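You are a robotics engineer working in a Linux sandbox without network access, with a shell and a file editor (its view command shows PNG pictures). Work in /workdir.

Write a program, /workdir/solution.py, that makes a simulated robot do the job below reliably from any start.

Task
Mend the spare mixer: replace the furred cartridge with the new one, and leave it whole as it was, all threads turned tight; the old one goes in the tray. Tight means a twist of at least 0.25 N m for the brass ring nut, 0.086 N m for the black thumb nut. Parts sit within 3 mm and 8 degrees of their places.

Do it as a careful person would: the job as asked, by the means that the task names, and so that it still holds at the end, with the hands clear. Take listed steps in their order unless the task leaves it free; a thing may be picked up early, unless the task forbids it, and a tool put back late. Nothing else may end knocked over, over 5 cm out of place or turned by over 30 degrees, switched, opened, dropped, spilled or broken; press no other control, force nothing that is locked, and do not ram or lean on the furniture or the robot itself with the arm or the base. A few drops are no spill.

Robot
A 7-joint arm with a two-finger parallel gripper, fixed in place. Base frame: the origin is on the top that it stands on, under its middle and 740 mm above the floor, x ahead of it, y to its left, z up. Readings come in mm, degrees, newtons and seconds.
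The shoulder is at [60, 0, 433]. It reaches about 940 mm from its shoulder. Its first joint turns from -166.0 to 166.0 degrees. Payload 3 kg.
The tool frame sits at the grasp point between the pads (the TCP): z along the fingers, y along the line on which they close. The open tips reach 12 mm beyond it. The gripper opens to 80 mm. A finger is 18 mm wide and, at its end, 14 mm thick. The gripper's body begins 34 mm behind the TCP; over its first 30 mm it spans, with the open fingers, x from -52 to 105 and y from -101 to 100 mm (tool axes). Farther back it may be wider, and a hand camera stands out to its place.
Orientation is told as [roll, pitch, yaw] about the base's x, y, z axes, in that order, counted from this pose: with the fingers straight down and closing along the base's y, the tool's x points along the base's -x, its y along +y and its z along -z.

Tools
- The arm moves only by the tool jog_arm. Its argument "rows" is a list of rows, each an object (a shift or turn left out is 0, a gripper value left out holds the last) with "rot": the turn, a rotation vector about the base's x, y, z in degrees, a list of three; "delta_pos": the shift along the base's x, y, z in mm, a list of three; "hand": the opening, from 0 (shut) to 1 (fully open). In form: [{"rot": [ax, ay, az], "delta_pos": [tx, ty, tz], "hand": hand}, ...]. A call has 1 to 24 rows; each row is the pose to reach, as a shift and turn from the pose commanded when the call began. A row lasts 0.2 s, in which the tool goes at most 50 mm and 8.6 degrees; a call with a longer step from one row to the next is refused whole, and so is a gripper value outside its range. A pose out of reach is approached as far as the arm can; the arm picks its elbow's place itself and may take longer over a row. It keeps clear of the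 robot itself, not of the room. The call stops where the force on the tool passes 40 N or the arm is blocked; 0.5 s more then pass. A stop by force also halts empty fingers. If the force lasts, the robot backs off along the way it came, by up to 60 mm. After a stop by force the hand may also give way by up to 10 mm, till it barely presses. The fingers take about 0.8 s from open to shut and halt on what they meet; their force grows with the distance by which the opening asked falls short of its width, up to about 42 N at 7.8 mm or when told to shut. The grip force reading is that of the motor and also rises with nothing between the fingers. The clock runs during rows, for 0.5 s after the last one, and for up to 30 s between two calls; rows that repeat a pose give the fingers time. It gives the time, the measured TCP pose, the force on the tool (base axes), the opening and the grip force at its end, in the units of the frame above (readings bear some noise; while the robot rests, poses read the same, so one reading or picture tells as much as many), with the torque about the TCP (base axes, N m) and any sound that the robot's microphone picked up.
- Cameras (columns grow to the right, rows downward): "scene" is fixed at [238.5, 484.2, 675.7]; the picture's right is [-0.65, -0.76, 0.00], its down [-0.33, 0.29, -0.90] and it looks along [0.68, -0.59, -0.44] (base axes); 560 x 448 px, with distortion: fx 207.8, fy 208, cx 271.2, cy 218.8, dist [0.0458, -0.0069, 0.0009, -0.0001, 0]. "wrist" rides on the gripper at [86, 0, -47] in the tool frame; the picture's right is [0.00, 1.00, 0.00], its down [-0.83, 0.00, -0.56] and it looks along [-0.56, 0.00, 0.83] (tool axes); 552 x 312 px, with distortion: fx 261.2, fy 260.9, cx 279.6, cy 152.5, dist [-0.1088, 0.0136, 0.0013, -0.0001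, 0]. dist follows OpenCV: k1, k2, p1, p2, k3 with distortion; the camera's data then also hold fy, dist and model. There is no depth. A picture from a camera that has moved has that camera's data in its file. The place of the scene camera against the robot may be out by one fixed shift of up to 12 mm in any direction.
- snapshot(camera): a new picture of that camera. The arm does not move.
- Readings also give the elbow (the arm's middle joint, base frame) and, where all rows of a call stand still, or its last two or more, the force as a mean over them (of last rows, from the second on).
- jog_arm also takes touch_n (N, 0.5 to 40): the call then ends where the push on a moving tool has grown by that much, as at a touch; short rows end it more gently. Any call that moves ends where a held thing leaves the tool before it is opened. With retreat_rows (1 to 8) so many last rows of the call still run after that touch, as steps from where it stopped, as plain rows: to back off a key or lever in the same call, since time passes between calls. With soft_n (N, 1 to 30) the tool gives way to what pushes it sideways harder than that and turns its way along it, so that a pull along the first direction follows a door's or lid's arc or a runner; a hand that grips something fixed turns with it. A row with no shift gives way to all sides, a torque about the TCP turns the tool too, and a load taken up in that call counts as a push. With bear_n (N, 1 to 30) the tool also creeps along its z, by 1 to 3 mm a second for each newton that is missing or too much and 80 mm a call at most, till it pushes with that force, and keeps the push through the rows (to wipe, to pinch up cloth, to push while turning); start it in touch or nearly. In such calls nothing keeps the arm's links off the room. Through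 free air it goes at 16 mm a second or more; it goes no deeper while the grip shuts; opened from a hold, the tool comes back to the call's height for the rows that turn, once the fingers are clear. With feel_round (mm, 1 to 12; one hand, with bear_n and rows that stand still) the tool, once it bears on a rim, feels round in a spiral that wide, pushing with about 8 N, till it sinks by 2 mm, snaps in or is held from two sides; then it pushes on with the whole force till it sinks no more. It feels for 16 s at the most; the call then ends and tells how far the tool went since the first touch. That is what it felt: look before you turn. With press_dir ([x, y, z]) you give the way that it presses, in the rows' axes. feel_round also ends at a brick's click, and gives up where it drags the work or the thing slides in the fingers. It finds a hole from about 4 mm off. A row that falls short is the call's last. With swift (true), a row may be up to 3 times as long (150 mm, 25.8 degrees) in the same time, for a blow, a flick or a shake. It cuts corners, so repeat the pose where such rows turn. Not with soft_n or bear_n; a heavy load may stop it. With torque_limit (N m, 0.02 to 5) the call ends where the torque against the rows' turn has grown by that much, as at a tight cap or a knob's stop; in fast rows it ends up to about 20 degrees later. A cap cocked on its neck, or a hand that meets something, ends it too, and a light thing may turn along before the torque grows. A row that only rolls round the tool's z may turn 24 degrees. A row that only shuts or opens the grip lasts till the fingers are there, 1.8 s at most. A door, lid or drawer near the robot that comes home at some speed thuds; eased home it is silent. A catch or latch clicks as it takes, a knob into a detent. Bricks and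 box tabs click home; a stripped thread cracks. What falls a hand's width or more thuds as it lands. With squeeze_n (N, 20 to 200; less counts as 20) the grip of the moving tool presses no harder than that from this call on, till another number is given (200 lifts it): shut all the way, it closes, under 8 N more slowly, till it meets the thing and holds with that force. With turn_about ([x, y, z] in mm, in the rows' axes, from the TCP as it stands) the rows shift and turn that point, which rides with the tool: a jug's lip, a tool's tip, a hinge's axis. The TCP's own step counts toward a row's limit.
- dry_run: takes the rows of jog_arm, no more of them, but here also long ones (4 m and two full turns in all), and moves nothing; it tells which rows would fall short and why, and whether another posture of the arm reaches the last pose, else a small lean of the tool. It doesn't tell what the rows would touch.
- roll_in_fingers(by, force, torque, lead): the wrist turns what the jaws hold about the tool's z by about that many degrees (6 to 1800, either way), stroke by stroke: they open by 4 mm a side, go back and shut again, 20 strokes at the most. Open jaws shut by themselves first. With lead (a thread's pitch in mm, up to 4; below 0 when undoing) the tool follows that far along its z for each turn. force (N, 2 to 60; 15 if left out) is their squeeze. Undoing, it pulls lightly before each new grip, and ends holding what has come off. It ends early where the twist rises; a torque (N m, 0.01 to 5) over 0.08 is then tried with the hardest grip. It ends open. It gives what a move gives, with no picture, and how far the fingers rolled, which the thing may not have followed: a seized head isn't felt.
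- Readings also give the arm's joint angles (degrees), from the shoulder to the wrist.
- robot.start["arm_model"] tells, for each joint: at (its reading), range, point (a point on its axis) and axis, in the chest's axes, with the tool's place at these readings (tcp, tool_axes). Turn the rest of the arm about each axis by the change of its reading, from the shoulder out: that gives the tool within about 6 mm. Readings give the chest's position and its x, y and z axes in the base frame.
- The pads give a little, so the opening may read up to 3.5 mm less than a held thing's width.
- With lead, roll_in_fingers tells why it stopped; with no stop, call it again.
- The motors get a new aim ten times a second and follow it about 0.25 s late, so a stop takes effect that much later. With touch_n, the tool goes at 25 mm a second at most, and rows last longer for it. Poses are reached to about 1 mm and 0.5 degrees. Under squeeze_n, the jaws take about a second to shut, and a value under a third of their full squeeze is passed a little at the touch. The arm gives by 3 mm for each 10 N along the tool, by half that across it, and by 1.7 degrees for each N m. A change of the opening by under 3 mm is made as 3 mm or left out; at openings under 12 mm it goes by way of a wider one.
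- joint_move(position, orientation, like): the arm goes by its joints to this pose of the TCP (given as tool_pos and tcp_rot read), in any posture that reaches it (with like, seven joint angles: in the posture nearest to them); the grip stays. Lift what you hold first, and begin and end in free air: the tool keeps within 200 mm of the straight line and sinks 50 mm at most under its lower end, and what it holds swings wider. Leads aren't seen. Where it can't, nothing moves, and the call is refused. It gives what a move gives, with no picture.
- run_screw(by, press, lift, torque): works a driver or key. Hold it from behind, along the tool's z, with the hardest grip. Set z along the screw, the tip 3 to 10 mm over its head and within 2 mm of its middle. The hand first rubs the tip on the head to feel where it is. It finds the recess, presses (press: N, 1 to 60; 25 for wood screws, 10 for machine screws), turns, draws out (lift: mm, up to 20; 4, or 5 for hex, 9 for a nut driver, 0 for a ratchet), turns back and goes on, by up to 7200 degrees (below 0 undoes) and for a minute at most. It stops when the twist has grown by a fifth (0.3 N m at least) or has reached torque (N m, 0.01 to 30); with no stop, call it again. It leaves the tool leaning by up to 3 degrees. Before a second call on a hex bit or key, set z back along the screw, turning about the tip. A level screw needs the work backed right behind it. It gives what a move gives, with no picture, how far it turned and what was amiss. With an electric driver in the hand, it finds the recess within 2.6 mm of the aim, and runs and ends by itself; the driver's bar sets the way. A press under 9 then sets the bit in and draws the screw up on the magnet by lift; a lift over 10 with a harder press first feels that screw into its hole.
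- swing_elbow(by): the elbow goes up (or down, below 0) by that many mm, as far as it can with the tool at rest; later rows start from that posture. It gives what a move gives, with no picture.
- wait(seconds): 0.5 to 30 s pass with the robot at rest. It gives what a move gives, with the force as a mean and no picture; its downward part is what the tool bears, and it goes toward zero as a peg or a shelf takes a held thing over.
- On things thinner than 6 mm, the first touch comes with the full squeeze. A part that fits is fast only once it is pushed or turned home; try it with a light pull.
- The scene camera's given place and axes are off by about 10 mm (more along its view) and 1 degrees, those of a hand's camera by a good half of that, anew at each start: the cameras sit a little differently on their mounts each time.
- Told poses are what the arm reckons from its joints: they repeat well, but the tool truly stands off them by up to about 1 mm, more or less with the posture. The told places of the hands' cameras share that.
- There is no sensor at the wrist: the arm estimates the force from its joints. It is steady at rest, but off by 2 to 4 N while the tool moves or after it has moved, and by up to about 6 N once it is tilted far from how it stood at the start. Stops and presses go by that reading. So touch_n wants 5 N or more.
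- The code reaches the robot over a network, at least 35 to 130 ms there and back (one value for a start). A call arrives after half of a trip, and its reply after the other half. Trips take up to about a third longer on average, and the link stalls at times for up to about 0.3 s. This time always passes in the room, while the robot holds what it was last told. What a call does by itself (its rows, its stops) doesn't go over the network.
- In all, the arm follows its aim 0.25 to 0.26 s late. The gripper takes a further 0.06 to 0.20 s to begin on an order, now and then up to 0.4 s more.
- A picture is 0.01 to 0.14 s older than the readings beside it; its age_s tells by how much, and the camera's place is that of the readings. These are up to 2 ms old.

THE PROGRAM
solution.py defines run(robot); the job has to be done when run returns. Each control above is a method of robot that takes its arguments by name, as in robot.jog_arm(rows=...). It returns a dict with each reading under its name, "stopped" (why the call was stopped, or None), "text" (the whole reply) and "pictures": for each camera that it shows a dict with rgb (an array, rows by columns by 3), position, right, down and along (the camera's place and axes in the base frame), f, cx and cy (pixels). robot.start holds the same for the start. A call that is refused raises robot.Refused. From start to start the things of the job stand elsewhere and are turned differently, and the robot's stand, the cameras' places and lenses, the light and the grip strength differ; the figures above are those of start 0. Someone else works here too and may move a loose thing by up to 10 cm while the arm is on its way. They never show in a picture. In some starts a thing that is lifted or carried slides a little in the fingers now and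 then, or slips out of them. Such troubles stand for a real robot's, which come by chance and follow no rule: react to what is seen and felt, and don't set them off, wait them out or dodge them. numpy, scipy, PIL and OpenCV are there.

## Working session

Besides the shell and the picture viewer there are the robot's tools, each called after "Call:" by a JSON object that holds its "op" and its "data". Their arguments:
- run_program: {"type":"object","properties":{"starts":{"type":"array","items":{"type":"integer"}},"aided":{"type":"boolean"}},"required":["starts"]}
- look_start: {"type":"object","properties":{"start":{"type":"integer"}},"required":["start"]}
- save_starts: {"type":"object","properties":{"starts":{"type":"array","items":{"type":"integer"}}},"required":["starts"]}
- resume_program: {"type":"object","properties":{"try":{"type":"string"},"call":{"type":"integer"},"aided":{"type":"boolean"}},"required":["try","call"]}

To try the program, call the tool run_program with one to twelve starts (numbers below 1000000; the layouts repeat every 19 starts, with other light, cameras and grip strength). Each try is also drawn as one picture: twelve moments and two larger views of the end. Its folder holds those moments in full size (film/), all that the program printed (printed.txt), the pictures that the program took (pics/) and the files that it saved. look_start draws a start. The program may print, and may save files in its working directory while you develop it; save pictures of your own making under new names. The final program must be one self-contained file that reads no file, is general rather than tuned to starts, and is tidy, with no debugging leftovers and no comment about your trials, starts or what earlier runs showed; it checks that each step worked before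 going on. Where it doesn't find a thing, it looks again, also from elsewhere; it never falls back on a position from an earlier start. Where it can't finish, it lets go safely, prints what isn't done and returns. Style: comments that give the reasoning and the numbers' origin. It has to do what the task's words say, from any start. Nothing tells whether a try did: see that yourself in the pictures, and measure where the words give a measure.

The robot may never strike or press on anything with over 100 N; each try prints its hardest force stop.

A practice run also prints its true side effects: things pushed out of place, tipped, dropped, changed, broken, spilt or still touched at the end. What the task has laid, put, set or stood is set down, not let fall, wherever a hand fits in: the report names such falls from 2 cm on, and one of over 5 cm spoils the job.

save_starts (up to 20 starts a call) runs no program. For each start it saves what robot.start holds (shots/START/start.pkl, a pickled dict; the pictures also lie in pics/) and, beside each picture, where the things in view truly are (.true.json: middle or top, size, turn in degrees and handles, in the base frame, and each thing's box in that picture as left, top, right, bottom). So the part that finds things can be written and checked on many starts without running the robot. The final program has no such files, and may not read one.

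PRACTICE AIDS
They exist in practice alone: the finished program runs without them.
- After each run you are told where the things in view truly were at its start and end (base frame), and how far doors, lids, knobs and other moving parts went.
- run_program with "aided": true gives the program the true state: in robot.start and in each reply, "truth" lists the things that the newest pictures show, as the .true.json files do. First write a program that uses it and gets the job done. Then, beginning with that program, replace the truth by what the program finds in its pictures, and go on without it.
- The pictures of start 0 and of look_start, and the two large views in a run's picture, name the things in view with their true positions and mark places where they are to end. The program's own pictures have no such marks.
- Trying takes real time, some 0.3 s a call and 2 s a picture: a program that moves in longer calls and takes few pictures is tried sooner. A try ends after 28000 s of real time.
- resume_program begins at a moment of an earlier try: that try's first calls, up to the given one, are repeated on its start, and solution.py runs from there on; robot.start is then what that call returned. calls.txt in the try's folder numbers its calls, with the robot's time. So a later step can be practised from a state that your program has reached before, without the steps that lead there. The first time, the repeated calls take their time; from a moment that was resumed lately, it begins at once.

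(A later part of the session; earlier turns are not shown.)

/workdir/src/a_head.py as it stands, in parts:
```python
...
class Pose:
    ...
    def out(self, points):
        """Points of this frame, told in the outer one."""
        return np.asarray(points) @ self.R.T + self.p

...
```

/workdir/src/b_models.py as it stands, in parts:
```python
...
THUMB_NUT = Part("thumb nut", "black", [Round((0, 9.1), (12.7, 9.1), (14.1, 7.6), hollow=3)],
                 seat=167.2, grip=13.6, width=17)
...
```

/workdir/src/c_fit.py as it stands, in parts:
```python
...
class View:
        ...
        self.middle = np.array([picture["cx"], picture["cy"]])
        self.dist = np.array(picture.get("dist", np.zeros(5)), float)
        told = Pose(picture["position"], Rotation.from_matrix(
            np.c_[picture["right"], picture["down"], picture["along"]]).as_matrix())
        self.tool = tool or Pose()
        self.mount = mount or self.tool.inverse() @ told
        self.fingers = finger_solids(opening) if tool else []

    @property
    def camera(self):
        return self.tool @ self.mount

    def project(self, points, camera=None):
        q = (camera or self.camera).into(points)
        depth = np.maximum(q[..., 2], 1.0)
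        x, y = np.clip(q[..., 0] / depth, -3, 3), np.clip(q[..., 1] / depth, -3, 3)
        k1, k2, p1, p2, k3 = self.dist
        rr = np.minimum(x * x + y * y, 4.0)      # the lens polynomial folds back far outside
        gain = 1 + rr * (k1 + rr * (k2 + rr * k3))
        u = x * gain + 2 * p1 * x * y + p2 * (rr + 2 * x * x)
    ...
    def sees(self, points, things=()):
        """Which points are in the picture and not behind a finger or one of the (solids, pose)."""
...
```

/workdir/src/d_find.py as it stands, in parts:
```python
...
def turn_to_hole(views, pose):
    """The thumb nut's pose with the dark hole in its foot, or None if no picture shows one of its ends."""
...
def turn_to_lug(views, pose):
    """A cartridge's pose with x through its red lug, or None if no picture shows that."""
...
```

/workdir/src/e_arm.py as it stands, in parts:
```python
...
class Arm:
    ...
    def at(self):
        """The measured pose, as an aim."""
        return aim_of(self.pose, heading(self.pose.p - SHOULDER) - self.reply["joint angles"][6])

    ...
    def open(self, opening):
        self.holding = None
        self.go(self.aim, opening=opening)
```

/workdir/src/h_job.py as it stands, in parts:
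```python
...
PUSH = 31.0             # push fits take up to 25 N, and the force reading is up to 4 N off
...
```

```bash
cd /workdir && cat src/h_job.py
```

```text
# ------------------------------------------------------------------- the job

STROKE = 240.0          # of the wrist's 328 degrees
THREAD = 1100.0         # both nuts go three turns and a little from catching to tight
PITCH = {THUMB_NUT: 0.7, RING_NUT: 1.5}
TIGHT = {THUMB_NUT: 0.086, RING_NUT: 0.25}
PUSH = 31.0             # push fits take up to 25 N, and the force reading is up to 4 N off
TRIES = 6


class Fitter(Handler):
    """The work on the mixer."""

    def __init__(self, robot):
        super().__init__(robot)
        self.felt = []

    # ---- the mixer's axis

    def feel_axis(self):
        """A grip on something fast pulls the hand onto its middle, along the line on which the fingers close."""
        tool = self.arm.pose
        self.felt.append((tool.R[:2, 1], tool.R[:2, 1] @ tool.p[:2]))
        trace("felt", self.arm.at[5], tool.R[:2, 1] @ (tool.p - self.bench.mixer.p)[:2], self.on_axis(0) - self.bench.mixer.p, "q3", self.arm.reply["joint angles"][2], self.arm.opening)

    def on_axis(self, z):
        """A point of the mixer's axis: the last grips decide, and the pictures where they leave it open."""
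        lines = self.felt[-10:] + [(0.3 * way, 0.3 * way @ self.bench.mixer.p[:2]) for way in np.eye(2)]
        return at_height(np.linalg.lstsq(*map(np.array, zip(*lines)), rcond=None)[0], z)

    def go_over_mixer(self, aim, opening=None):
        """Travel to an aim over the mixer, and check that the mixer is still there."""
        self.travel(aim, opening)
        pose = self.confirm(MIXER)
        if apart(pose.p, self.on_axis(0)) > 3 or abs(wrap(pose.yaw - self.bench.mixer.yaw)) > 2:
            self.missed = MIXER
            raise Setback("the mixer has shifted")

    def see_on_mixer(self, part, attitudes):
        """The likeness and pose of a part on the mixer, in its seat or caught higher up, from two sides."""
        bench, views = self.bench, []
        for yaw in sorted((easiest(bench.mixer.yaw + angle, bench.mixer.p) for angle in (-45, 60)),
                          key=lambda yaw: abs(yaw - self.arm.aim[5])):
            self.go_over_mixer(aim_at(self.on_axis(CLEAR + 10), yaw), WIDE)
            views.append(self.arm.look())
        others = bench.things(part)
        fit = max((fit_pose(views, part.solids, Pose(self.on_axis(z), bench.mixer.R @ attitude), (8, 5, 3, 2),
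                            (3, 3, 3), (3, 3, 5), others)
                   for z in np.arange(part.seat, entry(part) + 3, 6) for attitude in attitudes), key=second)
        trace("seated", part.name, fit[1], [painted(view, part, fit[0]) for view in views], fit[0].p - bench.seat(part).p, fit[0].tilt, wrap(fit[0].yaw - bench.mixer.yaw))
        return max(likeness(view, part, *fit) for view in views), fit[0]

    # ---- taking apart

    def grip_aim(self, part, yaw):
        """The aim for a part on the mixer. For a grip below LOWEST, the hand swings the palm off the stud."""
        z = self.bench.where[part].p[2] + part.grip
        if z < LOWEST and part not in PITCH:
            return aim_at(self.on_axis(z), yaw, 40 * towards(yaw + 90))
        return aim_at(self.on_axis(max(z, LOWEST)), yaw)

    def grip_in_place(self, part, yaw):
        """Shut the fingers on a part that is on the mixer."""
        arm, aim = self.arm, self.grip_aim(part, yaw)
        self.go_over_mixer(raised(aim, max(30, CLEAR - aim[2])), part.width + PLAY)
        arm.go(raised(aim, 25))
        self.close_on(part, aim)
        self.feel_axis()
        self.held.p = arm.pose.into(self.on_axis(self.bench.where[part].p[2]))

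    def twist(self, part, angle):
        """One stroke with a nut, following its thread."""
        arm = self.arm
        rows = int(abs(angle) / 20) + 1
        way = aim_at(Z * max(PITCH[part] * angle / 360, LOWEST - 0.5 - arm.aim[2]), angle)
        if not arm.follow([arm.aim + way * row / rows for row in range(1, rows + 1)]):
            raise Setback(f"the {part.name} jams")
        self.feel_axis()

    def regrip(self, part, yaw):
        arm = self.arm
        arm.open(part.width + 12)
        arm.go(self.grip_aim(part, arm.aim[5]))
        arm.go(self.grip_aim(part, yaw))
        if not arm.shut(part):
            raise Setback(f"the fingers missed the {part.name}")
        self.feel_axis()

    def comes_off(self):
        """A light pull: 3 mm are 10 N if the nut is on its thread, and the hand then stays behind."""
        arm = self.arm
        aim, before = arm.aim, arm.at[2]
        arm.go(raised(aim, before + 3 - aim[2]), step=1.6)
        loose = arm.at[2] - before > 1.8
        trace("pull", before - aim[2], arm.at[2] - before, arm.upward_force)
        arm.go(aim)
        return loose

    def unscrew(self, part):
        start = easy_yaw(self.bench.mixer.p) - STROKE / 2
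        self.grip_in_place(part, start)
        for stroke in range(1, 11):
            self.twist(part, STROKE)
            if stroke * STROKE > THREAD / 2 and self.comes_off():
                return
            self.regrip(part, start)
            foot = self.on_axis(part.seat + PITCH[part] * min(stroke * STROKE, THREAD) / 360)
            self.held = self.arm.pose.inverse() @ upright(foot, start)
        raise Setback(f"the {part.name} doesn't come off its thread")

    def take_off(self, part):
        """Take a part off the mixer and lift it clear."""
        arm, pose = self.arm, self.bench.where[part]
        if part in PITCH:
            self.unscrew(part)
        else:
            self.grip_in_place(part, easiest(pose.yaw + part.ways[0], pose.p))
        aim = np.r_[self.on_axis(arm.aim[2]), arm.aim[3:]]
        if not (arm.go(raised(aim, 20), step=2.5) and arm.go(raised(aim, entry(part) + 25 - pose.p[2]), step=8)):
            raise Setback(f"the {part.name} is stuck")

    def take(self, part):
        """Get a part into the fingers, wherever it is."""
        if self.bench.on_mixer(part) and self.bench.where[part].tilt < 20:
            self.take_off(part)
        else:
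            self.pick(part)

    def remove(self, part):
        """See to it that a part is off the mixer and out of its way."""
        bench = self.bench
        if bench.where[part].out(part.points)[:, 2].min() > 2 * BOARD_TOP:
            self.take(part)
            self.put_down(self.free_spots())
            self.confirm(part)

    def discard(self, part):
        """Stand a part in the tray, from the mixer or from wherever it has got to."""
        tray = self.locate(TRAY)
        if not self.bench.in_tray(part):
            spots = [(np.hypot(x, y) / 5, at_height(tray.out([x, y, 0]), tray.p[2] + TRAY_FLOOR))
                     for x in range(-12, 13, 6) for y in range(-36, 37, 12)]
            self.take(part)
            self.put_down(spots, margin=3, tips=(0, 6, 12, 18), into=TRAY)
            self.confirm(part)

    # ---- building up

    def stand_ready(self, part):
        """Get a part upright in a place where the hand can take it as the mixer needs it."""
        for _ in range(TRIES):
            if self.ready(part, self.grasp(part)):
                return
            self.pick(part)
            self.put_down(self.free_spots())
            self.locate(part)
        raise Trouble(f"the {part.name} won't stand upright")

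    def lower_on(self, part, yaw, foot):
        """Lower the held part along the mixer's axis till its foot is at this height, or the palm at the stud.

        The fits have about 1 mm of play. Where it lands on a rim instead, it is lifted and
        tried a little turned and aside, first across the fingers, where it is known least.
        """
        arm = self.arm

        def aim(height, x=0, y=0, angle=0):
            aim = aim_at(self.on_axis(height), yaw + angle)
            aim[:3] += pose_of(aim).R @ ([x, y, 0] - self.held.p)
            return raised(aim, max(0, LOWEST - aim[2]))

        self.go_over_mixer(aim(entry(part) + 25))
        straight = self.check_hold()
        for aside in ((0, 0, 0), (0.7, 0, 0), (-0.7, 0, 0), (0, 0.7, 3), (0, -0.7, -3), (1.4, 0, -2), (-1.4, 0, 2),
                      (0, 0, 6), (0, 0, -6), (2.2, 0, 0), (-2.2, 0, 0)):
            if not straight:
                raise Setback(f"the {part.name} sits askew in the fingers")
            arm.go(aim(entry(part) + 5, *aside), step=4, touch_n=7)
            arm.settle(arm.aim)
            arm.go(aim(foot - 2, *aside), step=2, touch_n=7)
            if arm.at[2] > aim(foot + 2)[2]:
                straight = self.check_hold()
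            trace("lower", part.name, aside, (arm.pose @ self.held).p[2], arm.reply["contact_force"], arm.at - aim(foot, *aside))
            if arm.at[2] < aim(foot + 2)[2] + 0.5:
                self.bench.note(part, self.bench.seat(part))
                return
            arm.go(aim(entry(part) + 8, *aside), step=8)
            straight = self.check_hold()
        raise Setback(f"the {part.name} doesn't go on")

    def press(self):
        """Push down, ever harder up to PUSH, till the hand sinks no more; then ease off."""
        arm, zero = self.arm, self.arm.upward_force
        for _ in range(15):
            before, lack = arm.at[2], PUSH - (arm.upward_force - zero)
            # The arm gives 3 mm for each 10 N.
            if not arm.go(raised(arm.aim, -min(7, 0.3 * lack)), step=2) or (lack < 3 and before - arm.at[2] < 0.3):
                break
            trace("press", arm.at[2], arm.aim[2], arm.reply["contact_force"], arm.reply.get("heard"))
        arm.go(raised(arm.aim, arm.at[2] - arm.aim[2]))

    def push_in_cartridge(self, yaw):
        """Its seal bites 14 mm over the seat. Where the lug then stops on the rim, a small turn finds the notch."""
        arm = self.arm
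        self.lower_on(NEW, yaw, NEW.seat + 16)
        for angle in (0, 4, -4, 8, -8):
            arm.go(np.r_[arm.aim[:5], yaw + angle])
            self.press()
            self.check_hold()
            if (arm.pose @ self.held).p[2] < NEW.seat + 4:
                break
        arm.go(np.r_[arm.aim[:5], yaw])

    def click_on_collar(self, yaw):
        """The stud keeps a gripping hand from following it down, so the fingertips press on its top."""
        arm = self.arm
        arm.heard = ""
        self.lower_on(COLLAR, yaw, COLLAR.seat)
        self.let_go(COLLAR)
        top = aim_at(self.on_axis(COLLAR.seat + COLLAR.points[:, 2].max() + 12), yaw)
        arm.go(raised(top, 20), opening=30)
        arm.go(top, step=2, touch_n=7)
        self.press()
        if "snap" not in arm.heard:
            raise Setback("the collar doesn't click on")

    def slip_on_lever(self, yaw):
        """It goes on as the stem's square is turned, and then over the spout within their play."""
        self.lower_on(LEVER, yaw + wrap(self.bench.where[NEW].yaw - self.bench.mixer.yaw) / 2, LEVER.seat)
        self.arm.go(np.r_[self.arm.aim[:5], yaw])

    def screw_on(self, part):
        """Start a nut on its thread, run it down till the fingers slide on it, and try its twist."""
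        arm = self.arm
        start = easy_yaw(self.bench.mixer.p) + STROKE / 2
        self.lower_on(part, start, part.seat + PITCH[part] * THREAD / 360)
        for _ in range(3):
            self.twist(part, -STROKE)
            if not self.comes_off():
                break
            self.regrip(part, start)
        else:
            raise Setback(f"the {part.name} doesn't catch its thread")
        for _ in range(int(THREAD / STROKE)):
            self.regrip(part, start)
            self.twist(part, -STROKE)
        self.regrip(part, start - 100)
        arm.holding = None
        arm.note(self.robot.roll_in_fingers(by=720, force=20, torque=1.5 * TIGHT[part], lead=PITCH[part]))
        arm.aim = arm.at
        if "rose to the torque" not in arm.reply["text"]:
            raise Setback(f"the {part.name} doesn't get tight")

    def refit(self, part):
        """Put a part on the mixer and check that it sits right. One that sits wrong there comes off first."""
        bench = self.bench
        if bench.on_mixer(part):
            self.remove(part)
            self.locate(part)
        self.stand_ready(part)
        self.pick(part)
        if part in PITCH:
            self.screw_on(part)
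        else:
            fit = {NEW: self.push_in_cartridge, COLLAR: self.click_on_collar, LEVER: self.slip_on_lever}[part]
            fit(self.yaw_to_fit(self.held))
        self.let_go(part)
        like, pose = self.see_on_mixer(part, [np.eye(3)])
        # The job allows 3 mm and 8 degrees; the picture tells them to about 1 mm and 1.5 degrees.
        if like < SURE or abs(pose.p[2] - part.seat) > 2 or max(pose.tilt, abs(wrap(pose.yaw - bench.mixer.yaw))) > 6.5:
            raise Setback(f"the {part.name} doesn't sit right")
        bench.note(part, pose)

    # ---- setbacks

    def free_hand(self, part):
        """Put down a part that is still being carried, let go of any other, and lift the hand clear."""
        arm, bench = self.arm, self.bench
        if self.held:
            bench.note(part, arm.pose @ self.held)
        if arm.holding and not bench.on_mixer(part):
            self.check_hold()
            self.put_down(self.free_spots())
        elif arm.aim[2] < CLEAR or self.held:
            self.let_go(part)
        arm.go(raised(arm.aim, max(0, CLEAR - arm.aim[2])))

    def recover(self, part):
        """After a setback, see where things have got to."""
        bench = self.bench
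        self.free_hand(part)
        if self.missed is MIXER:
            self.felt = []
            self.locate(MIXER)
        self.missed = None
        like, pose = 0, None
        if apart(bench.where[part].p, bench.mixer.p) < 40:
            tilts = [tilt * towards(way) for tilt in (25, 50, 75) for way in range(30, 360, 60)]
            like, pose = self.see_on_mixer(part, turn([np.zeros(3), *tilts]))
        # Some fit is always found on the mixer's many edges, so a fair one counts only if the part is nowhere else.
        if like < 0.65:
            try:
                pose = self.locate(part)
            except Trouble:
                if like < SURE:
                    raise
        bench.note(part, pose)

    def persist(self, step, part):
        """Do a step, and begin it anew after each setback."""
        for attempt in range(TRIES):
            try:
                if attempt:
                    self.recover(part)
                return step(part)
            except Setback as setback:
                trace("SETBACK", setback)
                print(f"Setback: {setback}.")
        raise Trouble(f"{TRIES} tries with the {part.name} have failed")


def run(robot):
    fitter = Fitter(robot)
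    steps = [(fitter.locate, NEW, "found")]
    steps += [(fitter.remove, part, "taken off") for part in (THUMB_NUT, LEVER, COLLAR, RING_NUT)]
    steps += [(fitter.discard, OLD, "put in the tray")]
    steps += [(fitter.refit, part, "fitted") for part in (NEW, RING_NUT, COLLAR, LEVER, THUMB_NUT)]
    try:
        fitter.survey()
        if fitter.bench.where[NEW].tilt > 45:       # standing it up takes room, so it comes first
            steps.insert(1, (fitter.stand_ready, NEW, "stood up"))
        while steps:
            fitter.persist(*steps[0][:2])
            steps.pop(0)
        fitter.arm.go(raised(fitter.arm.aim, 100))
        print("The mixer is mended.")
    except (Trouble, Setback, robot.Refused) as trouble:
        trace("TROUBLE", trouble)
        print(f"Stopped, since {trouble}. Not done:", ", ".join(f"{part.name} {state}" for _, part, state in steps))
        with contextlib.suppress(Trouble, Setback, robot.Refused):
            fitter.free_hand(steps[0][1])
```

```bash
cd /workdir && cat dev/wrap.py dev/build.py dev/ed.py dev/fake.py dev/t.sh dev/sb.sh dev/c.py dev/s.py dev/z.py dev/h1.py dev/i5.py dev/j2.py dev/geo.py
```

```text
# ===== dev wrapper =====
import pickle as _pk, traceback as _tb, time as _tm
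_LOG=[]; _TR=[]; _REPLAY=None
def _fmt(a):
    if isinstance(a,(float,np.floating)): return f'{a:.2f}'
    if isinstance(a,np.ndarray): return '['+' '.join(f'{x:.1f}' if abs(x)>9 else f'{x:.2f}' for x in a.ravel())+']'
    if isinstance(a,(list,tuple)): return '('+' '.join(map(_fmt,a))+')'
    if isinstance(a,str) and '\n' in a: return ' | '.join(l for l in a.split('\n') if not l.startswith(('elbow','chest','joint','time_s','tool_pos','tcp_rot','contact_force','opening','grip_force','mean force','stops so')))
    return str(a)
def trace(*a):
    t=next((r['time_s'] for _,_,r in _LOG[::-1] if isinstance(r,dict) and 'time_s' in r),0)
    _TR.append(f'{len(_LOG)-1} {t:.0f}s '+' '.join(map(_fmt,a)))
_FAULT=0; _DROPS=[]; _RNG=[]
def _inject(kw):
    import sys
    f=sys._getframe(3)
    if not _FAULT or f.f_code.co_name!='travel': return False
    arm=f.f_locals['arm']
    if not _RNG: _RNG.append(np.random.default_rng(int(_LOG[0][2]['pictures']['wrist']['rgb'].sum())))
    if not arm.holding or arm.holding in _DROPS or len(kw['rows'])<6 or _RNG[0].random()>_FAULT: return False
    _DROPS.append(arm.holding); k=int(_RNG[0].integers(0,len(kw['rows'])-2))
    kw['rows']=kw['rows'][:k+3]
    for row in kw['rows'][k:]: row['hand']=min(1,(arm.opening+8)/80)
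    trace('INJECT',arm.holding.name); return True
class _Proxy:
    def __init__(s,robot,old=()):
        s._r=robot; s._old=list(old); s.Refused=robot.Refused
        s.start=s._old[0][2] if old else robot.start; _LOG.append(('start',{},s.start))
    def __getattr__(s,name):
        def call(**kw):
            if len(_LOG)<len(s._old):
                n,k,r=s._old[len(_LOG)]; assert n==name,(len(_LOG),n,name)
                if n=='jog_arm':
                    d=np.abs(np.r_[k['rows'][-1]['delta_pos'],k['rows'][-1]['rot']]-np.r_[kw['rows'][-1]['delta_pos'],kw['rows'][-1]['rot']]).max()
                    if d>.5: trace('REPLAY DIFF',d)
                kw=k
            else:
                drop=name=='jog_arm' and _inject(kw)
                try: r=getattr(s._r,name)(**kw)
                except s.Refused as e: r=str(e)
                if drop: r['text']+='\nINJECTED: left the tool'
            _LOG.append((name,kw,r))
            if isinstance(r,str): trace('REFUSED',name,r); raise s.Refused(r)
            if r.get('heard') or (r.get('stopped') and 'touch_n' not in kw) or 'out of reach' in r['text']: trace('!!',name,r['text'])
            return r
        return call
_run=run
def run(robot):
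    old=_pk.load(open(_REPLAY[0],'rb'))[:_REPLAY[1]+1] if _REPLAY else ()
    try: _run(_Proxy(robot,old))
    except Exception: e=_tb.format_exc(); _TR.append(e); print(e[-400:])
    finally:
        trace('END cpu',_tm.process_time()); print(_TR[-1])
        open('trace.txt','w').write('\n'.join(_TR)+'\n'); _pk.dump(_LOG,open('log.pkl','wb'))
"""build.py [final | RUN CALL]: src/*.py -> solution.py"""
import sys,glob,re
s=''.join(open(f).read() for f in sorted(glob.glob('/workdir/src/*.py')))
if sys.argv[1:]==['final']: s=re.sub(r'(?m)^ *trace\(.*\n','',s)
else:
    s+=open('/workdir/dev/wrap.py').read()
    if sys.argv[1:]==['fault']: s+='_FAULT=0.4\n'
    if len(sys.argv)==3: s+=f'_REPLAY=("/workdir/runs/{sys.argv[1]}/log.pkl",{sys.argv[2]})\n'
open('/workdir/solution.py','w').write(s); compile(s,'s','exec'); print(len(s.split('\n')),'lines')
def ed(name,*pairs):
    import glob
    p=glob.glob(f'/workdir/src/{name}_*.py')[0]; s=open(p).read()
    for a,b in zip(pairs[::2],pairs[1::2]):
        if isinstance(a,tuple):
            i=s.index(a[0]); j=s.index(a[1],i+1) if a[1] else len(s); s=s[:i]+b+s[j:]
        else:
            assert s.count(a)==1,(s.count(a),a); s=s.replace(a,b)
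    open(p,'w').write(s)
exec(open('/workdir/dev/geo.py').read())
for f in sorted(glob.glob('/workdir/src/[g-h]_*.py')): exec(compile(open(f).read(),f,'exec'))
def trace(*a): pass
def fitter(R):
    class Rob: start=R.L[0][2]
    F=Fitter(Rob); F.bench=R.bench(); F.camera=R.v(R.snaps[0]); F.arm.mount=R.mount; F.arm.grey=R.grey
    F.bench.note(TRAY,R.mixer@Pose((275,0,10))); return F
#!/bin/bash
grep -v "^ \|^Traceback" /workdir/runs/$1*/trace.txt | cut -c1-${2:-200}
#!/bin/bash
# sb.sh RUN before after max width: context of setbacks
/workdir/dev/t.sh $1 ${5:-190} | grep -v " felt \| press \|confirm mixer" | grep -B${2:-3} -A${3:-0} -m${4:-2} "SETBACK\|TROUBLE\|Error"
"""c.py RUN a b: calls in detail"""
import sys,pickle,numpy as np
L=pickle.load(open(f'/workdir/runs/{sys.argv[1]}/log.pkl','rb'))
for i in range(int(sys.argv[2]),min(len(L),int(sys.argv[3])+1)):
    n,k,r=L[i]
    if isinstance(r,str): print(i,n,r); continue
    if n=='snapshot': print(i,'snap',[(t['name'][-9:],t['centre'],t['yaw'],t['tilt']) for t in r.get('truth',[]) if 'centre' in t and any(w in t['name'] for w in sys.argv[4:])]); continue
    last=k['rows'][-1] if 'rows' in k else {}
    print(i,n[:4],len(k.get('rows',[])),np.round(last.get('delta_pos',[]),1).tolist(),'h%.0f'%(80*last['hand']) if 'hand' in last else '','|',r['time_s'],r['tool_pos'],r['tcp_rot'],'F',r['contact_force'],'o',r['opening'],r['grip_force'],r.get('heard',''),str(r['stopped'] or '')[11:48])
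"""s.py RUN calls cols scale [crop]"""
exec(open('/workdir/dev/geo.py').read())
R=Run(sys.argv[1]); crop=eval(sys.argv[5]) if len(sys.argv)>5 else None
mont([lab(draw(R.v(i),[],float(sys.argv[4]),crop,.8),R.v(i).i) for i in eval(sys.argv[2])],'/workdir/v/a.png',int(sys.argv[3]))
"""z.py RUN name calls [half] : zoom on a thing by truth"""
exec(open('/workdir/dev/geo.py').read())
R=Run(sys.argv[1]); ims=[]; half=float(sys.argv[4]) if len(sys.argv)>4 else 22
for i in eval(sys.argv[3]):
    v=R.v(i); t=next(t for k in [v.i]+R.snaps[R.snaps.index(v.i):] for n,t in R.v(k).T.items() if sys.argv[2] in n)
    c=v.project(np.array(t['centre'])); h=half*v.focal[0]/np.linalg.norm(v.camera.p-t['centre']); s=130/h
    im=cv2.warpAffine((255*(v.rgb[:,:,::-1]/255)**.6).astype('u1'),np.array([[s,0,130-s*c[0]],[0,s,130-s*c[1]]]),(260,260),flags=cv2.INTER_CUBIC)
    ims.append(lab(im,f"{v.i} tilt {t['tilt']}"))
mont(ims,'/workdir/v/a.png',6)
exec(open('/workdir/dev/geo.py').read())
R=Run(sys.argv[1]); key=sys.argv[2]
for i in R.snaps:
    T=R.L[i][2].get('truth',[])
    for t in T:
        if key in t['name'] and 'centre' in t: print(i,R.r(i)['time_s'],t['name'],t['centre'],t.get('turn',t.get('yaw')))
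print([t for t in R.L[R.snaps[0]][2]['truth']])
exec(open('/workdir/dev/fake.py').read())
import time
R=Run(sys.argv[1]); rows={}
for part in (RING_NUT,LEVER,THUMB_NUT):
    F=fitter(R); B=F.bench; t=time.time()
    order=[RING_NUT,COLLAR,LEVER,THUMB_NUT]
    for q in order[order.index(part):]: del B.where[q]
    for v in range(240,-200,-30):
        s=''
        for u in range(-300,400,30):
            p=R.mixer.out([u,v,0]); p[2]=B.level(p)
            if not np.isfinite(p[2]): s+=' '; continue
            if np.hypot(u,v)<45: s+='M'; continue
            B.note(part,upright(p,R.mixer.yaw))
            try: s+='.' if F.ready(part,F.grasp(part)) else 'o'
            except Trouble: s+='X'
        rows.setdefault(v,[]).append(s)
    print(part.name,time.time()-t,end='; ')
print()
for v,s in rows.items(): print('%4d'%v,' | '.join(s))
exec(open('/workdir/dev/fake.py').read())
import time
def trace(*a):
    if a[0] in('hole','examine'): print('   ',*[np.round(x,2) if not isinstance(x,str) else x for x in a])
def ex(name,part,calls,off=()):
    R=Run(name); F=fitter(R); W=[R.v(i) for i in calls]
    for q in off: del F.bench.where[q]
    F.look_at=lambda p,pt,sides:(sides.append(0),W.pop(0) if W else None)[1]
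    t=next(t for k in R.snaps if k>=calls[-1] for n,t in R.v(k).T.items() if part.name in n); t0=time.time()
    print(name,part.name,t['centre'],t['tilt'],t['yaw']); F.examine(part,np.array(t['centre'])); print('    %.1fs'%(time.time()-t0))
ex('018_start57',LEVER,(88,92)); ex('018_start57',COLLAR,(343,347)); ex('017_start47',LEVER,(126,130)); ex('017_start42',LEVER,(370,373))
for c in ((78,81),(385,389),(410,421),(448,453),(457,453)): ex('018_start53',THUMB_NUT,c)
ex('018_start55',THUMB_NUT,(418,421)); ex('017_start42',NEW,(22,25))
import sys,pickle,glob,json,copy
sys.path.insert(0,'/workdir/dev')
for f in sorted(glob.glob('/workdir/src/[a-f]_*.py')): exec(compile(open(f).read(),f,'exec'))
from mont import mont
R0=np.diag([-1.,1,-1])
def toolpose(r): return Pose(r['tool_pos'],Rotation.from_euler('xyz',r['tcp_rot'],degrees=True).as_matrix()@R0)
def load(run,mount=None):
    V=[]
    for l in pickle.load(open(f'/workdir/runs/{run}/log.pkl','rb')):
        v=View(l['pic'],toolpose(l['reading']),mount,l['reading']['opening']); v.tag=l['tag']; v.T={t['name']:t for t in l['snap'].get('truth',[]) if 'centre' in t}; V.append(v)
    return V
def moved(solids,z):
    out=[copy.copy(s) for s in solids]
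    for s in out: s.pose=Pose((0,0,z))@s.pose
    return out
def draw(v,things,sc=3,crop=None,gam=1,pad=12,size=None):
    im=(255*(v.rgb[:,:,::-1]/255)**gam).astype('u1'); P=[v.outline(s,p)[1] for s,p in things]; A=np.vstack(P) if P else np.zeros((0,2))
    if crop is None: crop=(0,0,*v.size)
    if crop=='auto':
        if not len(A): A=np.array([[0,0],v.size])
        c=(A.min(0)+A.max(0))/2; h=(A.max(0)-A.min(0)).max()/2+pad; crop=(max(0,int(c[0]-h)),max(0,int(c[1]-h)),int(c[0]+h),int(c[1]+h))
        if size: sc=size/(2*h)
    im=cv2.resize(im[crop[1]:crop[3],crop[0]:crop[2]],None,fx=sc,fy=sc,interpolation=cv2.INTER_CUBIC)
    for q in (A-crop[:2]+.5)*sc-.5: cv2.circle(im,(int(round(q[0]*4)),int(round(q[1]*4))),4,(0,255,0),-1,16,2)
    return im
from scipy.spatial import cKDTree
def cal(st):
    p,R,q,S=pickle.load(open('/workdir/dev/cal.pkl','rb'))[st]; return Pose(p,R),Pose(q,S)
def fitdims(make,P,items,reaches=(3,2,2),prior=3):
    """items: (view,pose,others)"""
    P=dict(P); K=list(P)
    for reach in reaches:
        J=[];r=[];W=[]
        for v,pose,oth in items:
            S=make(**P); pts,px,nm=v.outline(S,pose,oth,2)
            if not len(pts): continue
            off,w=v.nearest_edges(px,nm,reach); eye=pose.into(v.camera.p)
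            def near(S):
                E=[s.edges(eye,.3) for s in S]; D=np.vstack([e[0] for e in E]); T=np.vstack([e[1] for e in E]); i=cKDTree(D).query(pts)[1]
                q=D[i]+T[i]*np.sum((pts-D[i])*T[i],1)[:,None]; return np.sum((v.project(pose.out(q))-px)*nm,1)
            b=near(S); J.append(np.stack([(near(make(**{**P,k:P[k]+.1}))-b)/.1 for k in K],1)); r.append(-off); W.append(w)
        J=np.vstack(J); r=np.concatenate(r); W=np.concatenate(W); d=np.zeros(len(K))
        for sc in np.geomspace(reach,max(.4,reach/5),6):
            t=W/(1+((r+J@d)/sc)**2)**2; H=J.T@(J*t[:,None])+np.eye(len(K))/prior**2; d=-np.linalg.solve(H,J.T@(t*r))
        for k,x in zip(K,d): P[k]+=x
    sd=np.sqrt(np.diag(np.linalg.inv(H)))
    print(' '.join(f'{k}={P[k]:.1f}({s:.1f})' for k,s in zip(K,sd)),'score',np.mean(np.minimum(1,2*W)*(abs(r+J@d)<.8)).round(2)); return P
class Run:
    """new-format log; v(i) is the View of the snapshot at or before call i"""
    def __init__(s,name):
        s.dir=glob.glob(f'/workdir/runs/{name}')[0]; s.L=pickle.load(open(s.dir+'/log.pkl','rb')); s.snaps=[i for i,l in enumerate(s.L) if l[0]=='snapshot']
        s.mount=s.grey=None
        try: s.mount,s.mixer,s.grey=[Pose(*x) if isinstance(x,tuple) else x for x in pickle.load(open(f'/tmp/cal_{s.dir.split("/")[-1]}','rb'))]
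        except FileNotFoundError:
            V=[s.v(i) for i in s.snaps[:7]]; b=find_board(V[:1]); q,_=find_mixer(V[:4],b); s.mixer,_=calibrate(V,q,[BOARD]+WHOLE,(5,3,2,2)); s.mount=V[0].mount; s.grey=board_grey(V[0],b)
            pickle.dump([(s.mount.p,s.mount.R),(s.mixer.p,s.mixer.R),s.grey],open(f'/tmp/cal_{s.dir.split("/")[-1]}','wb'))
    def r(s,i): return next(l[2] for l in s.L[i::-1] if isinstance(l[2],dict) and 'tool_pos' in l[2])
    def v(s,i):
        i=max(k for k in s.snaps if k<=i); r=s.r(i); p=s.L[i][2]
        v=View(p['pictures']['wrist'],toolpose(r),s.mount,r['opening'],s.grey); v.T={t['name']:t for t in p.get('truth',[]) if 'centre' in t}; v.i=i; return v
    def bench(s): return Bench(s.mixer,[s.v(i) for i in s.snaps[:7]])
def lab(im,t): cv2.putText(im,str(t),(3,14),0,.5,(0,255,255)); return im
```

```bash
cd /workdir && ls runs/019_start60; dev/t.sh 019_start60 170 | tail -40; tail -5 runs/019_start60/printed.txt
```

```text
calls.txt
film
film.png
log.pkl
pics
printed.txt
solution.py
trace.txt
335 586s lower collar (0 0 0) 121.50 (4.10 -1.80 3.60) [0.48 0.09 1.70 0.10 -0.50 0.06]
337 588s hold collar 0.84 -0.79 free 0.97 [1.22 0.02 -0.76] 1.50 False
343 599s hold collar 0.86 -0.87 free 0.97 [1.00 0.03 -0.15] 0.71 False
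343 599s lower collar (0.70 0 0) 120.00 (0.40 -0.30 1.20) [1.08 -0.32 0.20 0.40 -0.00 0.16]
348 608s !! jog_arm ft_torque: [-0.22, -0.07, -0.09] | heard: snap
348 608s press 154.10 147.00 (-5.30 -3.10 20.50) snap
349 609s press 154.10 142.44 (-7.70 -7.20 34.40) None
355 615s confirm mixer 0.64 0.72 [-0.54 -0.06 -0.00] 0.05
358 619s confirm mixer 0.63 0.70 [0.32 -0.13 0.00] -0.13
359 619s seated collar 0.83 (0.55 0.56) [0.26 0.11 -0.22] 0.17 -0.02
359 619s pick lever [335.9 149.9 24.0 0.00 0.00 80.3]
362 625s confirm lever 0.83 0.69 [0.27 -0.54 0.00] 0.16
364 626s confirm lever 0.82 0.65 [0.11 -0.01 0.00] -0.14
370 634s grip lever 39.60 [0.12 -0.37 -0.20 0.28 -0.15 0.15]
371 636s !! jog_arm ft_torque: [0.19, 0.04, -0.17] | stopped in row 5: the held thing left the tool; the commanded pose is now the measured one
371 636s SETBACK the lever has slipped out of the fingers
378 647s sight lever ((0.76 [334.0 147.8 10.2] 0.38) (0.42 [345.5 136.3 16.9] 19.92) (0.40 [337.3 147.1 32.7] 175.01))
378 647s examine lever (0.75) [333.8 147.7 10.0] 0.00 116.06
383 658s sight lever ((0.63 [334.4 147.3 9.4] 0.27) (0.58 [337.0 141.3 12.8] 20.13) (0.43 [332.2 144.1 29.3] 174.60))
383 658s examine lever (0.75 0.67) [334.0 147.7 10.0] 0.00 115.23
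383 658s pick lever [334.0 147.7 24.0 0.00 0.00 75.2]
386 676s confirm lever 0.85 0.69 [0.18 -0.47 -0.00] 0.73
388 676s confirm lever 0.86 0.67 [0.05 0.50 0.00] -0.17
394 685s grip lever 39.60 [-0.13 0.60 0.50 -0.29 -0.34 0.01]
399 692s confirm mixer 0.64 0.70 [-0.13 0.39 -0.00] -0.12
400 692s hold lever 0.81 0.36 free 0.88 [-0.15 -0.02 -0.74] 1.85 False
402 700s lower lever (0 0 0) 146.20 (-1.10 -0.60 4.40) [0.38 0.29 0.20 -0.12 -0.16 0.16]
407 704s confirm mixer 0.66 0.69 [-0.26 0.34 -0.00] 0.10
410 708s confirm mixer 0.64 0.74 [0.63 -0.02 -0.00] -0.09
411 708s seated lever 0.87 (0.73 0.71) [0.58 -0.01 -0.24] 2.56 0.55
411 708s pick thumb nut [350.9 211.6 23.6 0.00 0.00 60.3]
414 715s confirm thumb nut 0.97 0.48 [-0.18 -0.03 0.00] -0.00
416 716s confirm thumb nut 0.94 0.53 [-0.14 0.02 0.00] -0.00
419 720s grip thumb nut 17.20 [-0.04 0.33 -0.20 0.04 -0.14 -0.11]
421 726s !! jog_arm ft_torque: [0.09, -0.03, -0.18] | heard: thud | stopped in row 16: the held thing left the tool; the commanded pose is now the measured one
421 726s SETBACK the thumb nut has slipped out of the fingers
428 734s sight thumb nut ((0.64 [322.2 297.1 19.3] 89.94) (0.60 [33.5 202.1 8.71] 89.99) (0.59 [320.7 302.6 23.8] 179.92))
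AttributeError: 'NoneType' object has no attribute 'out'

428 734s END cpu 70.35
    point, pose = pose.out(part.middle), self.grounded(part, pose, views)
                  ^^^^^^^^
AttributeError: 'NoneType' object has no attribute 'out'

428 734s END cpu 70.35
```

```bash
cd /workdir && python - <<'E'
import sys
sys.path.insert(0,'/workdir/dev'); from ed import ed
ed('g',"""            if part is THUMB_NUT:
                pose = turn_to_hole(views, pose)
            point, pose""","""            point, pose""",
"""                pose = turn_to_lug(views, pose)
""","""                pose = turn_to_lug(views, pose)
            if part is THUMB_NUT:
                pose = turn_to_hole(views, pose, others) or (pose if len(sides) == 4 else None)
""")
ed('d',"def turn_to_hole(views, pose):","def turn_to_hole(views, pose, others):","view.sees(end.out(6 * circle)).all()","view.sees(end.out(6 * circle), others).all()")
E
time python dev/i5.py 019_start60; python dev/h1.py 019_start60 thumb | tail -4 | head -3; python dev/c.py 019_start60 419 422; python dev/s.py 019_start60 "[416,428]" 2 1.5
```

```text
ring nut 52.51629090309143; lever 44.439281940460205; thumb nut 53.486058950424194; 
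 240    XXXXXo....ooXXXXXXXo. |    XXXXXXXXXXXXXXXXXXXo. |    XXXXXo...oooXXXXXXXo.
 210 XXXXXXXo................ | XXXXXXXoo....ooXXXXXX... | XXXXXXXo................
 180 XXXXXXXo................ | XXXXXXXo..........oo.... | XXXXXXXo................
 150 XXXXXXXo................ | XXXXXXXo................ | XXXXXXXo................
 120 XXXXXXXoo............... | XXXXXXXoooooooooooooo... | XXXXXXXoo...............
  90 ooooooo................o | XXXXXXo..XXXXo.....Xo..o | ooooooo................o
  60 ooooooo.XXXXXoo........o | oooooo..XXXXXXo........o | oooooo..XXXXXXo...X.o..o
  30 oooooo..XMMMXoXo...X...o | oooooo..XMMMXXXo..oX...o | oooooo..XMMMXXXooo.X...o
   0 ooooo...XMMMXXXo.o.....o | ooooo...XMMMXXXo.oo.X..o | ooooo...XMMMXXXooo.....o
 -30 ooo.....XMMMXoXo...X..oo | ooo.....XMMMXXXo..oX..oo | ooo.....XMMMoXXooo.X..oo
 -60 ........oXXXXoo.......oo | .........XXXXXo.......oo | ........oXXXXXooooX.o.oo
 -90 ...........oooo.......oo | .........XXXXoo....Xoooo | ..........oooooooo...ooo
-120 ...........ooo.......ooo | ..oooooooooooooooooooooX | ..........ooooooo....ooX
-150 .....................ooX | ....................oooX | ....................oooX
-180 ....................oooX | ....................ooXX | ....................ooXX
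414 714.6 black thumb nut [350.0, 211.0, 17.0] 82.0
416 715.5 black thumb nut [350.0, 211.0, 17.0] 82.0
428 733.7 black thumb nut [322.0, 305.0, 19.0] 180.0
419 jog_ 2 [0.0, 0.0, 0.0] h0 | 720.3 [350.5, 211.9, 23.4] [-0.1, -0.1, 60.2] F [-1.2, 0.2, 1.4] o 17.2 28.9  
420 jog_ 5 [0.0, 0.0, 40.0]  | 721.9 [350.1, 211.5, 63.4] [-0.1, -0.1, 60.2] F [0.0, -0.2, -1.8] o 17.2 29.6  
421 jog_ 24 [-57.8, 151.6, 139.3]  | 725.7 [314.8, 305.1, 154.1] [0.2, 0.2, 156.8] F [-0.9, -1.4, -1.6] o 0.0 19.9 thud row 16: the held thing left the tool;
422 jog_ 1 [0.0, 0.0, 0.0] h33 | 726.9 [314.6, 305.3, 154.1] [0.2, 0.1, 156.8] F [-0.7, -1.2, -1.2] o 32.8 0.1  
real	2m34.152s
user	2m31.881s
sys	0m0.353s
```

View /workdir/v/a.png

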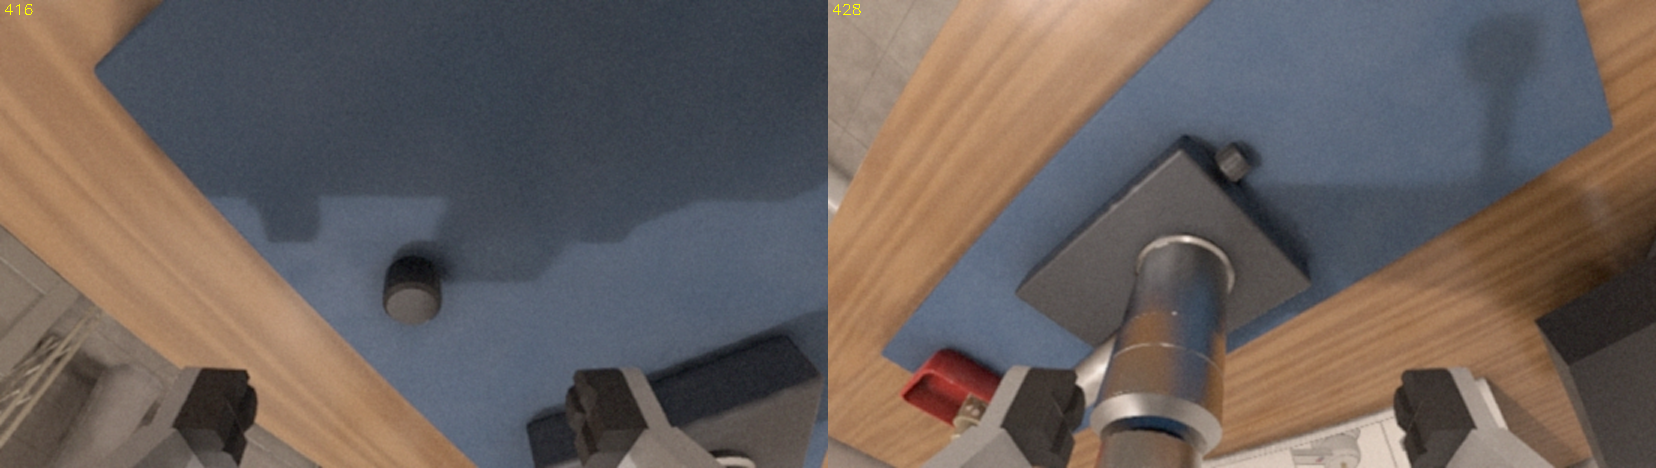

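```bash
cd /workdir && dev/t.sh 019_start63 200 | grep -B4 -A3 "stopped\|furred" | grep -v " felt " | head -60
```

```text
145 259s examine tray (0.97) [339.9 743.6 10.0] 0.00 90.13
147 263s sight tray ((0.98 [341.2 742.8 10.8] 1.34))
147 263s examine tray (0.97 0.88) [339.8 743.4 10.0] 0.00 90.02
150 271s confirm mixer 0.76 0.68 [0.23 0.05 -0.00] -0.05
154 276s grip furred cartridge 8.80 [-0.08 -0.31 0.60 0.00 0.10 -0.37]
156 280s put furred cartridge [314.1 738.7 78.0 5.67 -1.95 179.7] 29.88
158 285s hold furred cartridge 0.71 -2.63 free 0.71 [1.62 0.05 -1.41] 0.13 False
159 285s confirm tray 1.00 0.85 [0.68 0.20 0.00] 0.00
160 291s down furred cartridge [0.05 0.19 2.05 -0.19 -0.20 -0.20] 1.90 [316.0 743.4 14.0]
164 295s confirm furred cartridge 0.65 0.68 [0.77 1.30 0.00] 0.00
164 295s pick new cartridge [344.7 636.0 72.0 0.00 0.00 117.0]
167 299s confirm new cartridge 0.70 0.97 [0.44 -0.60 -0.00] -0.00
169 300s confirm new cartridge 0.73 0.98 [-0.21 -0.06 0.00] -0.00
--
187 324s press 159.60 152.71 (-2.50 -3.50 15.60) None
188 325s press 156.80 147.16 (-3.80 -5.40 21.20) None
189 326s press 156.80 143.29 (-6.00 -9.10 30.50) None
190 326s press 156.70 142.21 (-6.60 -10.30 32.90) None
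191 327s !! jog_arm ft_torque: [-0.07, -0.18, 0.2] | stopped in row 1: the force on the tool passed its limit at 40 N (the readings are from after the stop); the commanded pose is now the measured one
193 328s hold new cartridge 0.75 -0.08 free 0.76 [0.13 0.02 -0.26] 0.39 False
198 333s confirm mixer 0.71 0.69 [0.37 0.40 -0.00] -0.15
202 339s confirm mixer 0.66 0.63 [-0.35 -0.09 -0.00] 0.43
--
251 431s !! roll_in_fingers ft_torque: [-0.06, -0.57, 0.12] | fingers rolled: 2.0 | strokes: 2 | stopped: the twist at the wrist rose to the torque asked for
256 436s confirm mixer 0.73 0.68 [0.37 -0.12 -0.00] -0.19
259 440s confirm mixer 0.70 0.62 [-0.36 -0.29 0.00] 0.23
260 440s seated ring nut 0.82 (0.51 0.34) [0.10 0.04 -0.67] 0.93 -0.01
--
372 615s !! roll_in_fingers ft_torque: [-0.07, -0.39, 0.21] | fingers rolled: 2.0 | strokes: 2 | stopped: the twist at the wrist rose to the torque asked for
377 621s confirm mixer 0.64 0.73 [-0.05 0.03 -0.00] -0.19
381 626s confirm mixer 0.68 0.65 [-0.88 -0.10 -0.00] 0.28
382 626s seated thumb nut 0.84 (0.90 0.73) [0.10 0.03 -0.10] 0.31 0.00
```

```bash
cd /workdir && python - <<'E'
import sys
sys.path.insert(0,'/workdir/dev'); from ed import ed
ed('h',"""            before, lack = arm.at[2], PUSH - (arm.upward_force - zero)
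            # The arm gives 3 mm for each 10 N.
""","""            # The robot stops at 40 N in all, and the arm gives 3 mm for each 10 N.
            before, lack = arm.at[2], min(PUSH + zero - arm.upward_force, 37 - np.linalg.norm(arm.force))
""")
ed('e',"""    @property
    def upward_force(self):
        return self.reply["contact_force"][2]
""","""    @property
    def force(self):
        return np.array(self.reply["contact_force"])
""")
import re
for f in ('src/g_hand.py','src/h_job.py'):
    s=open(f).read().replace('arm.upward_force','arm.force[2]'); open(f,'w').write(s)
E
python dev/build.py fault
```

```text
1736 lines
```

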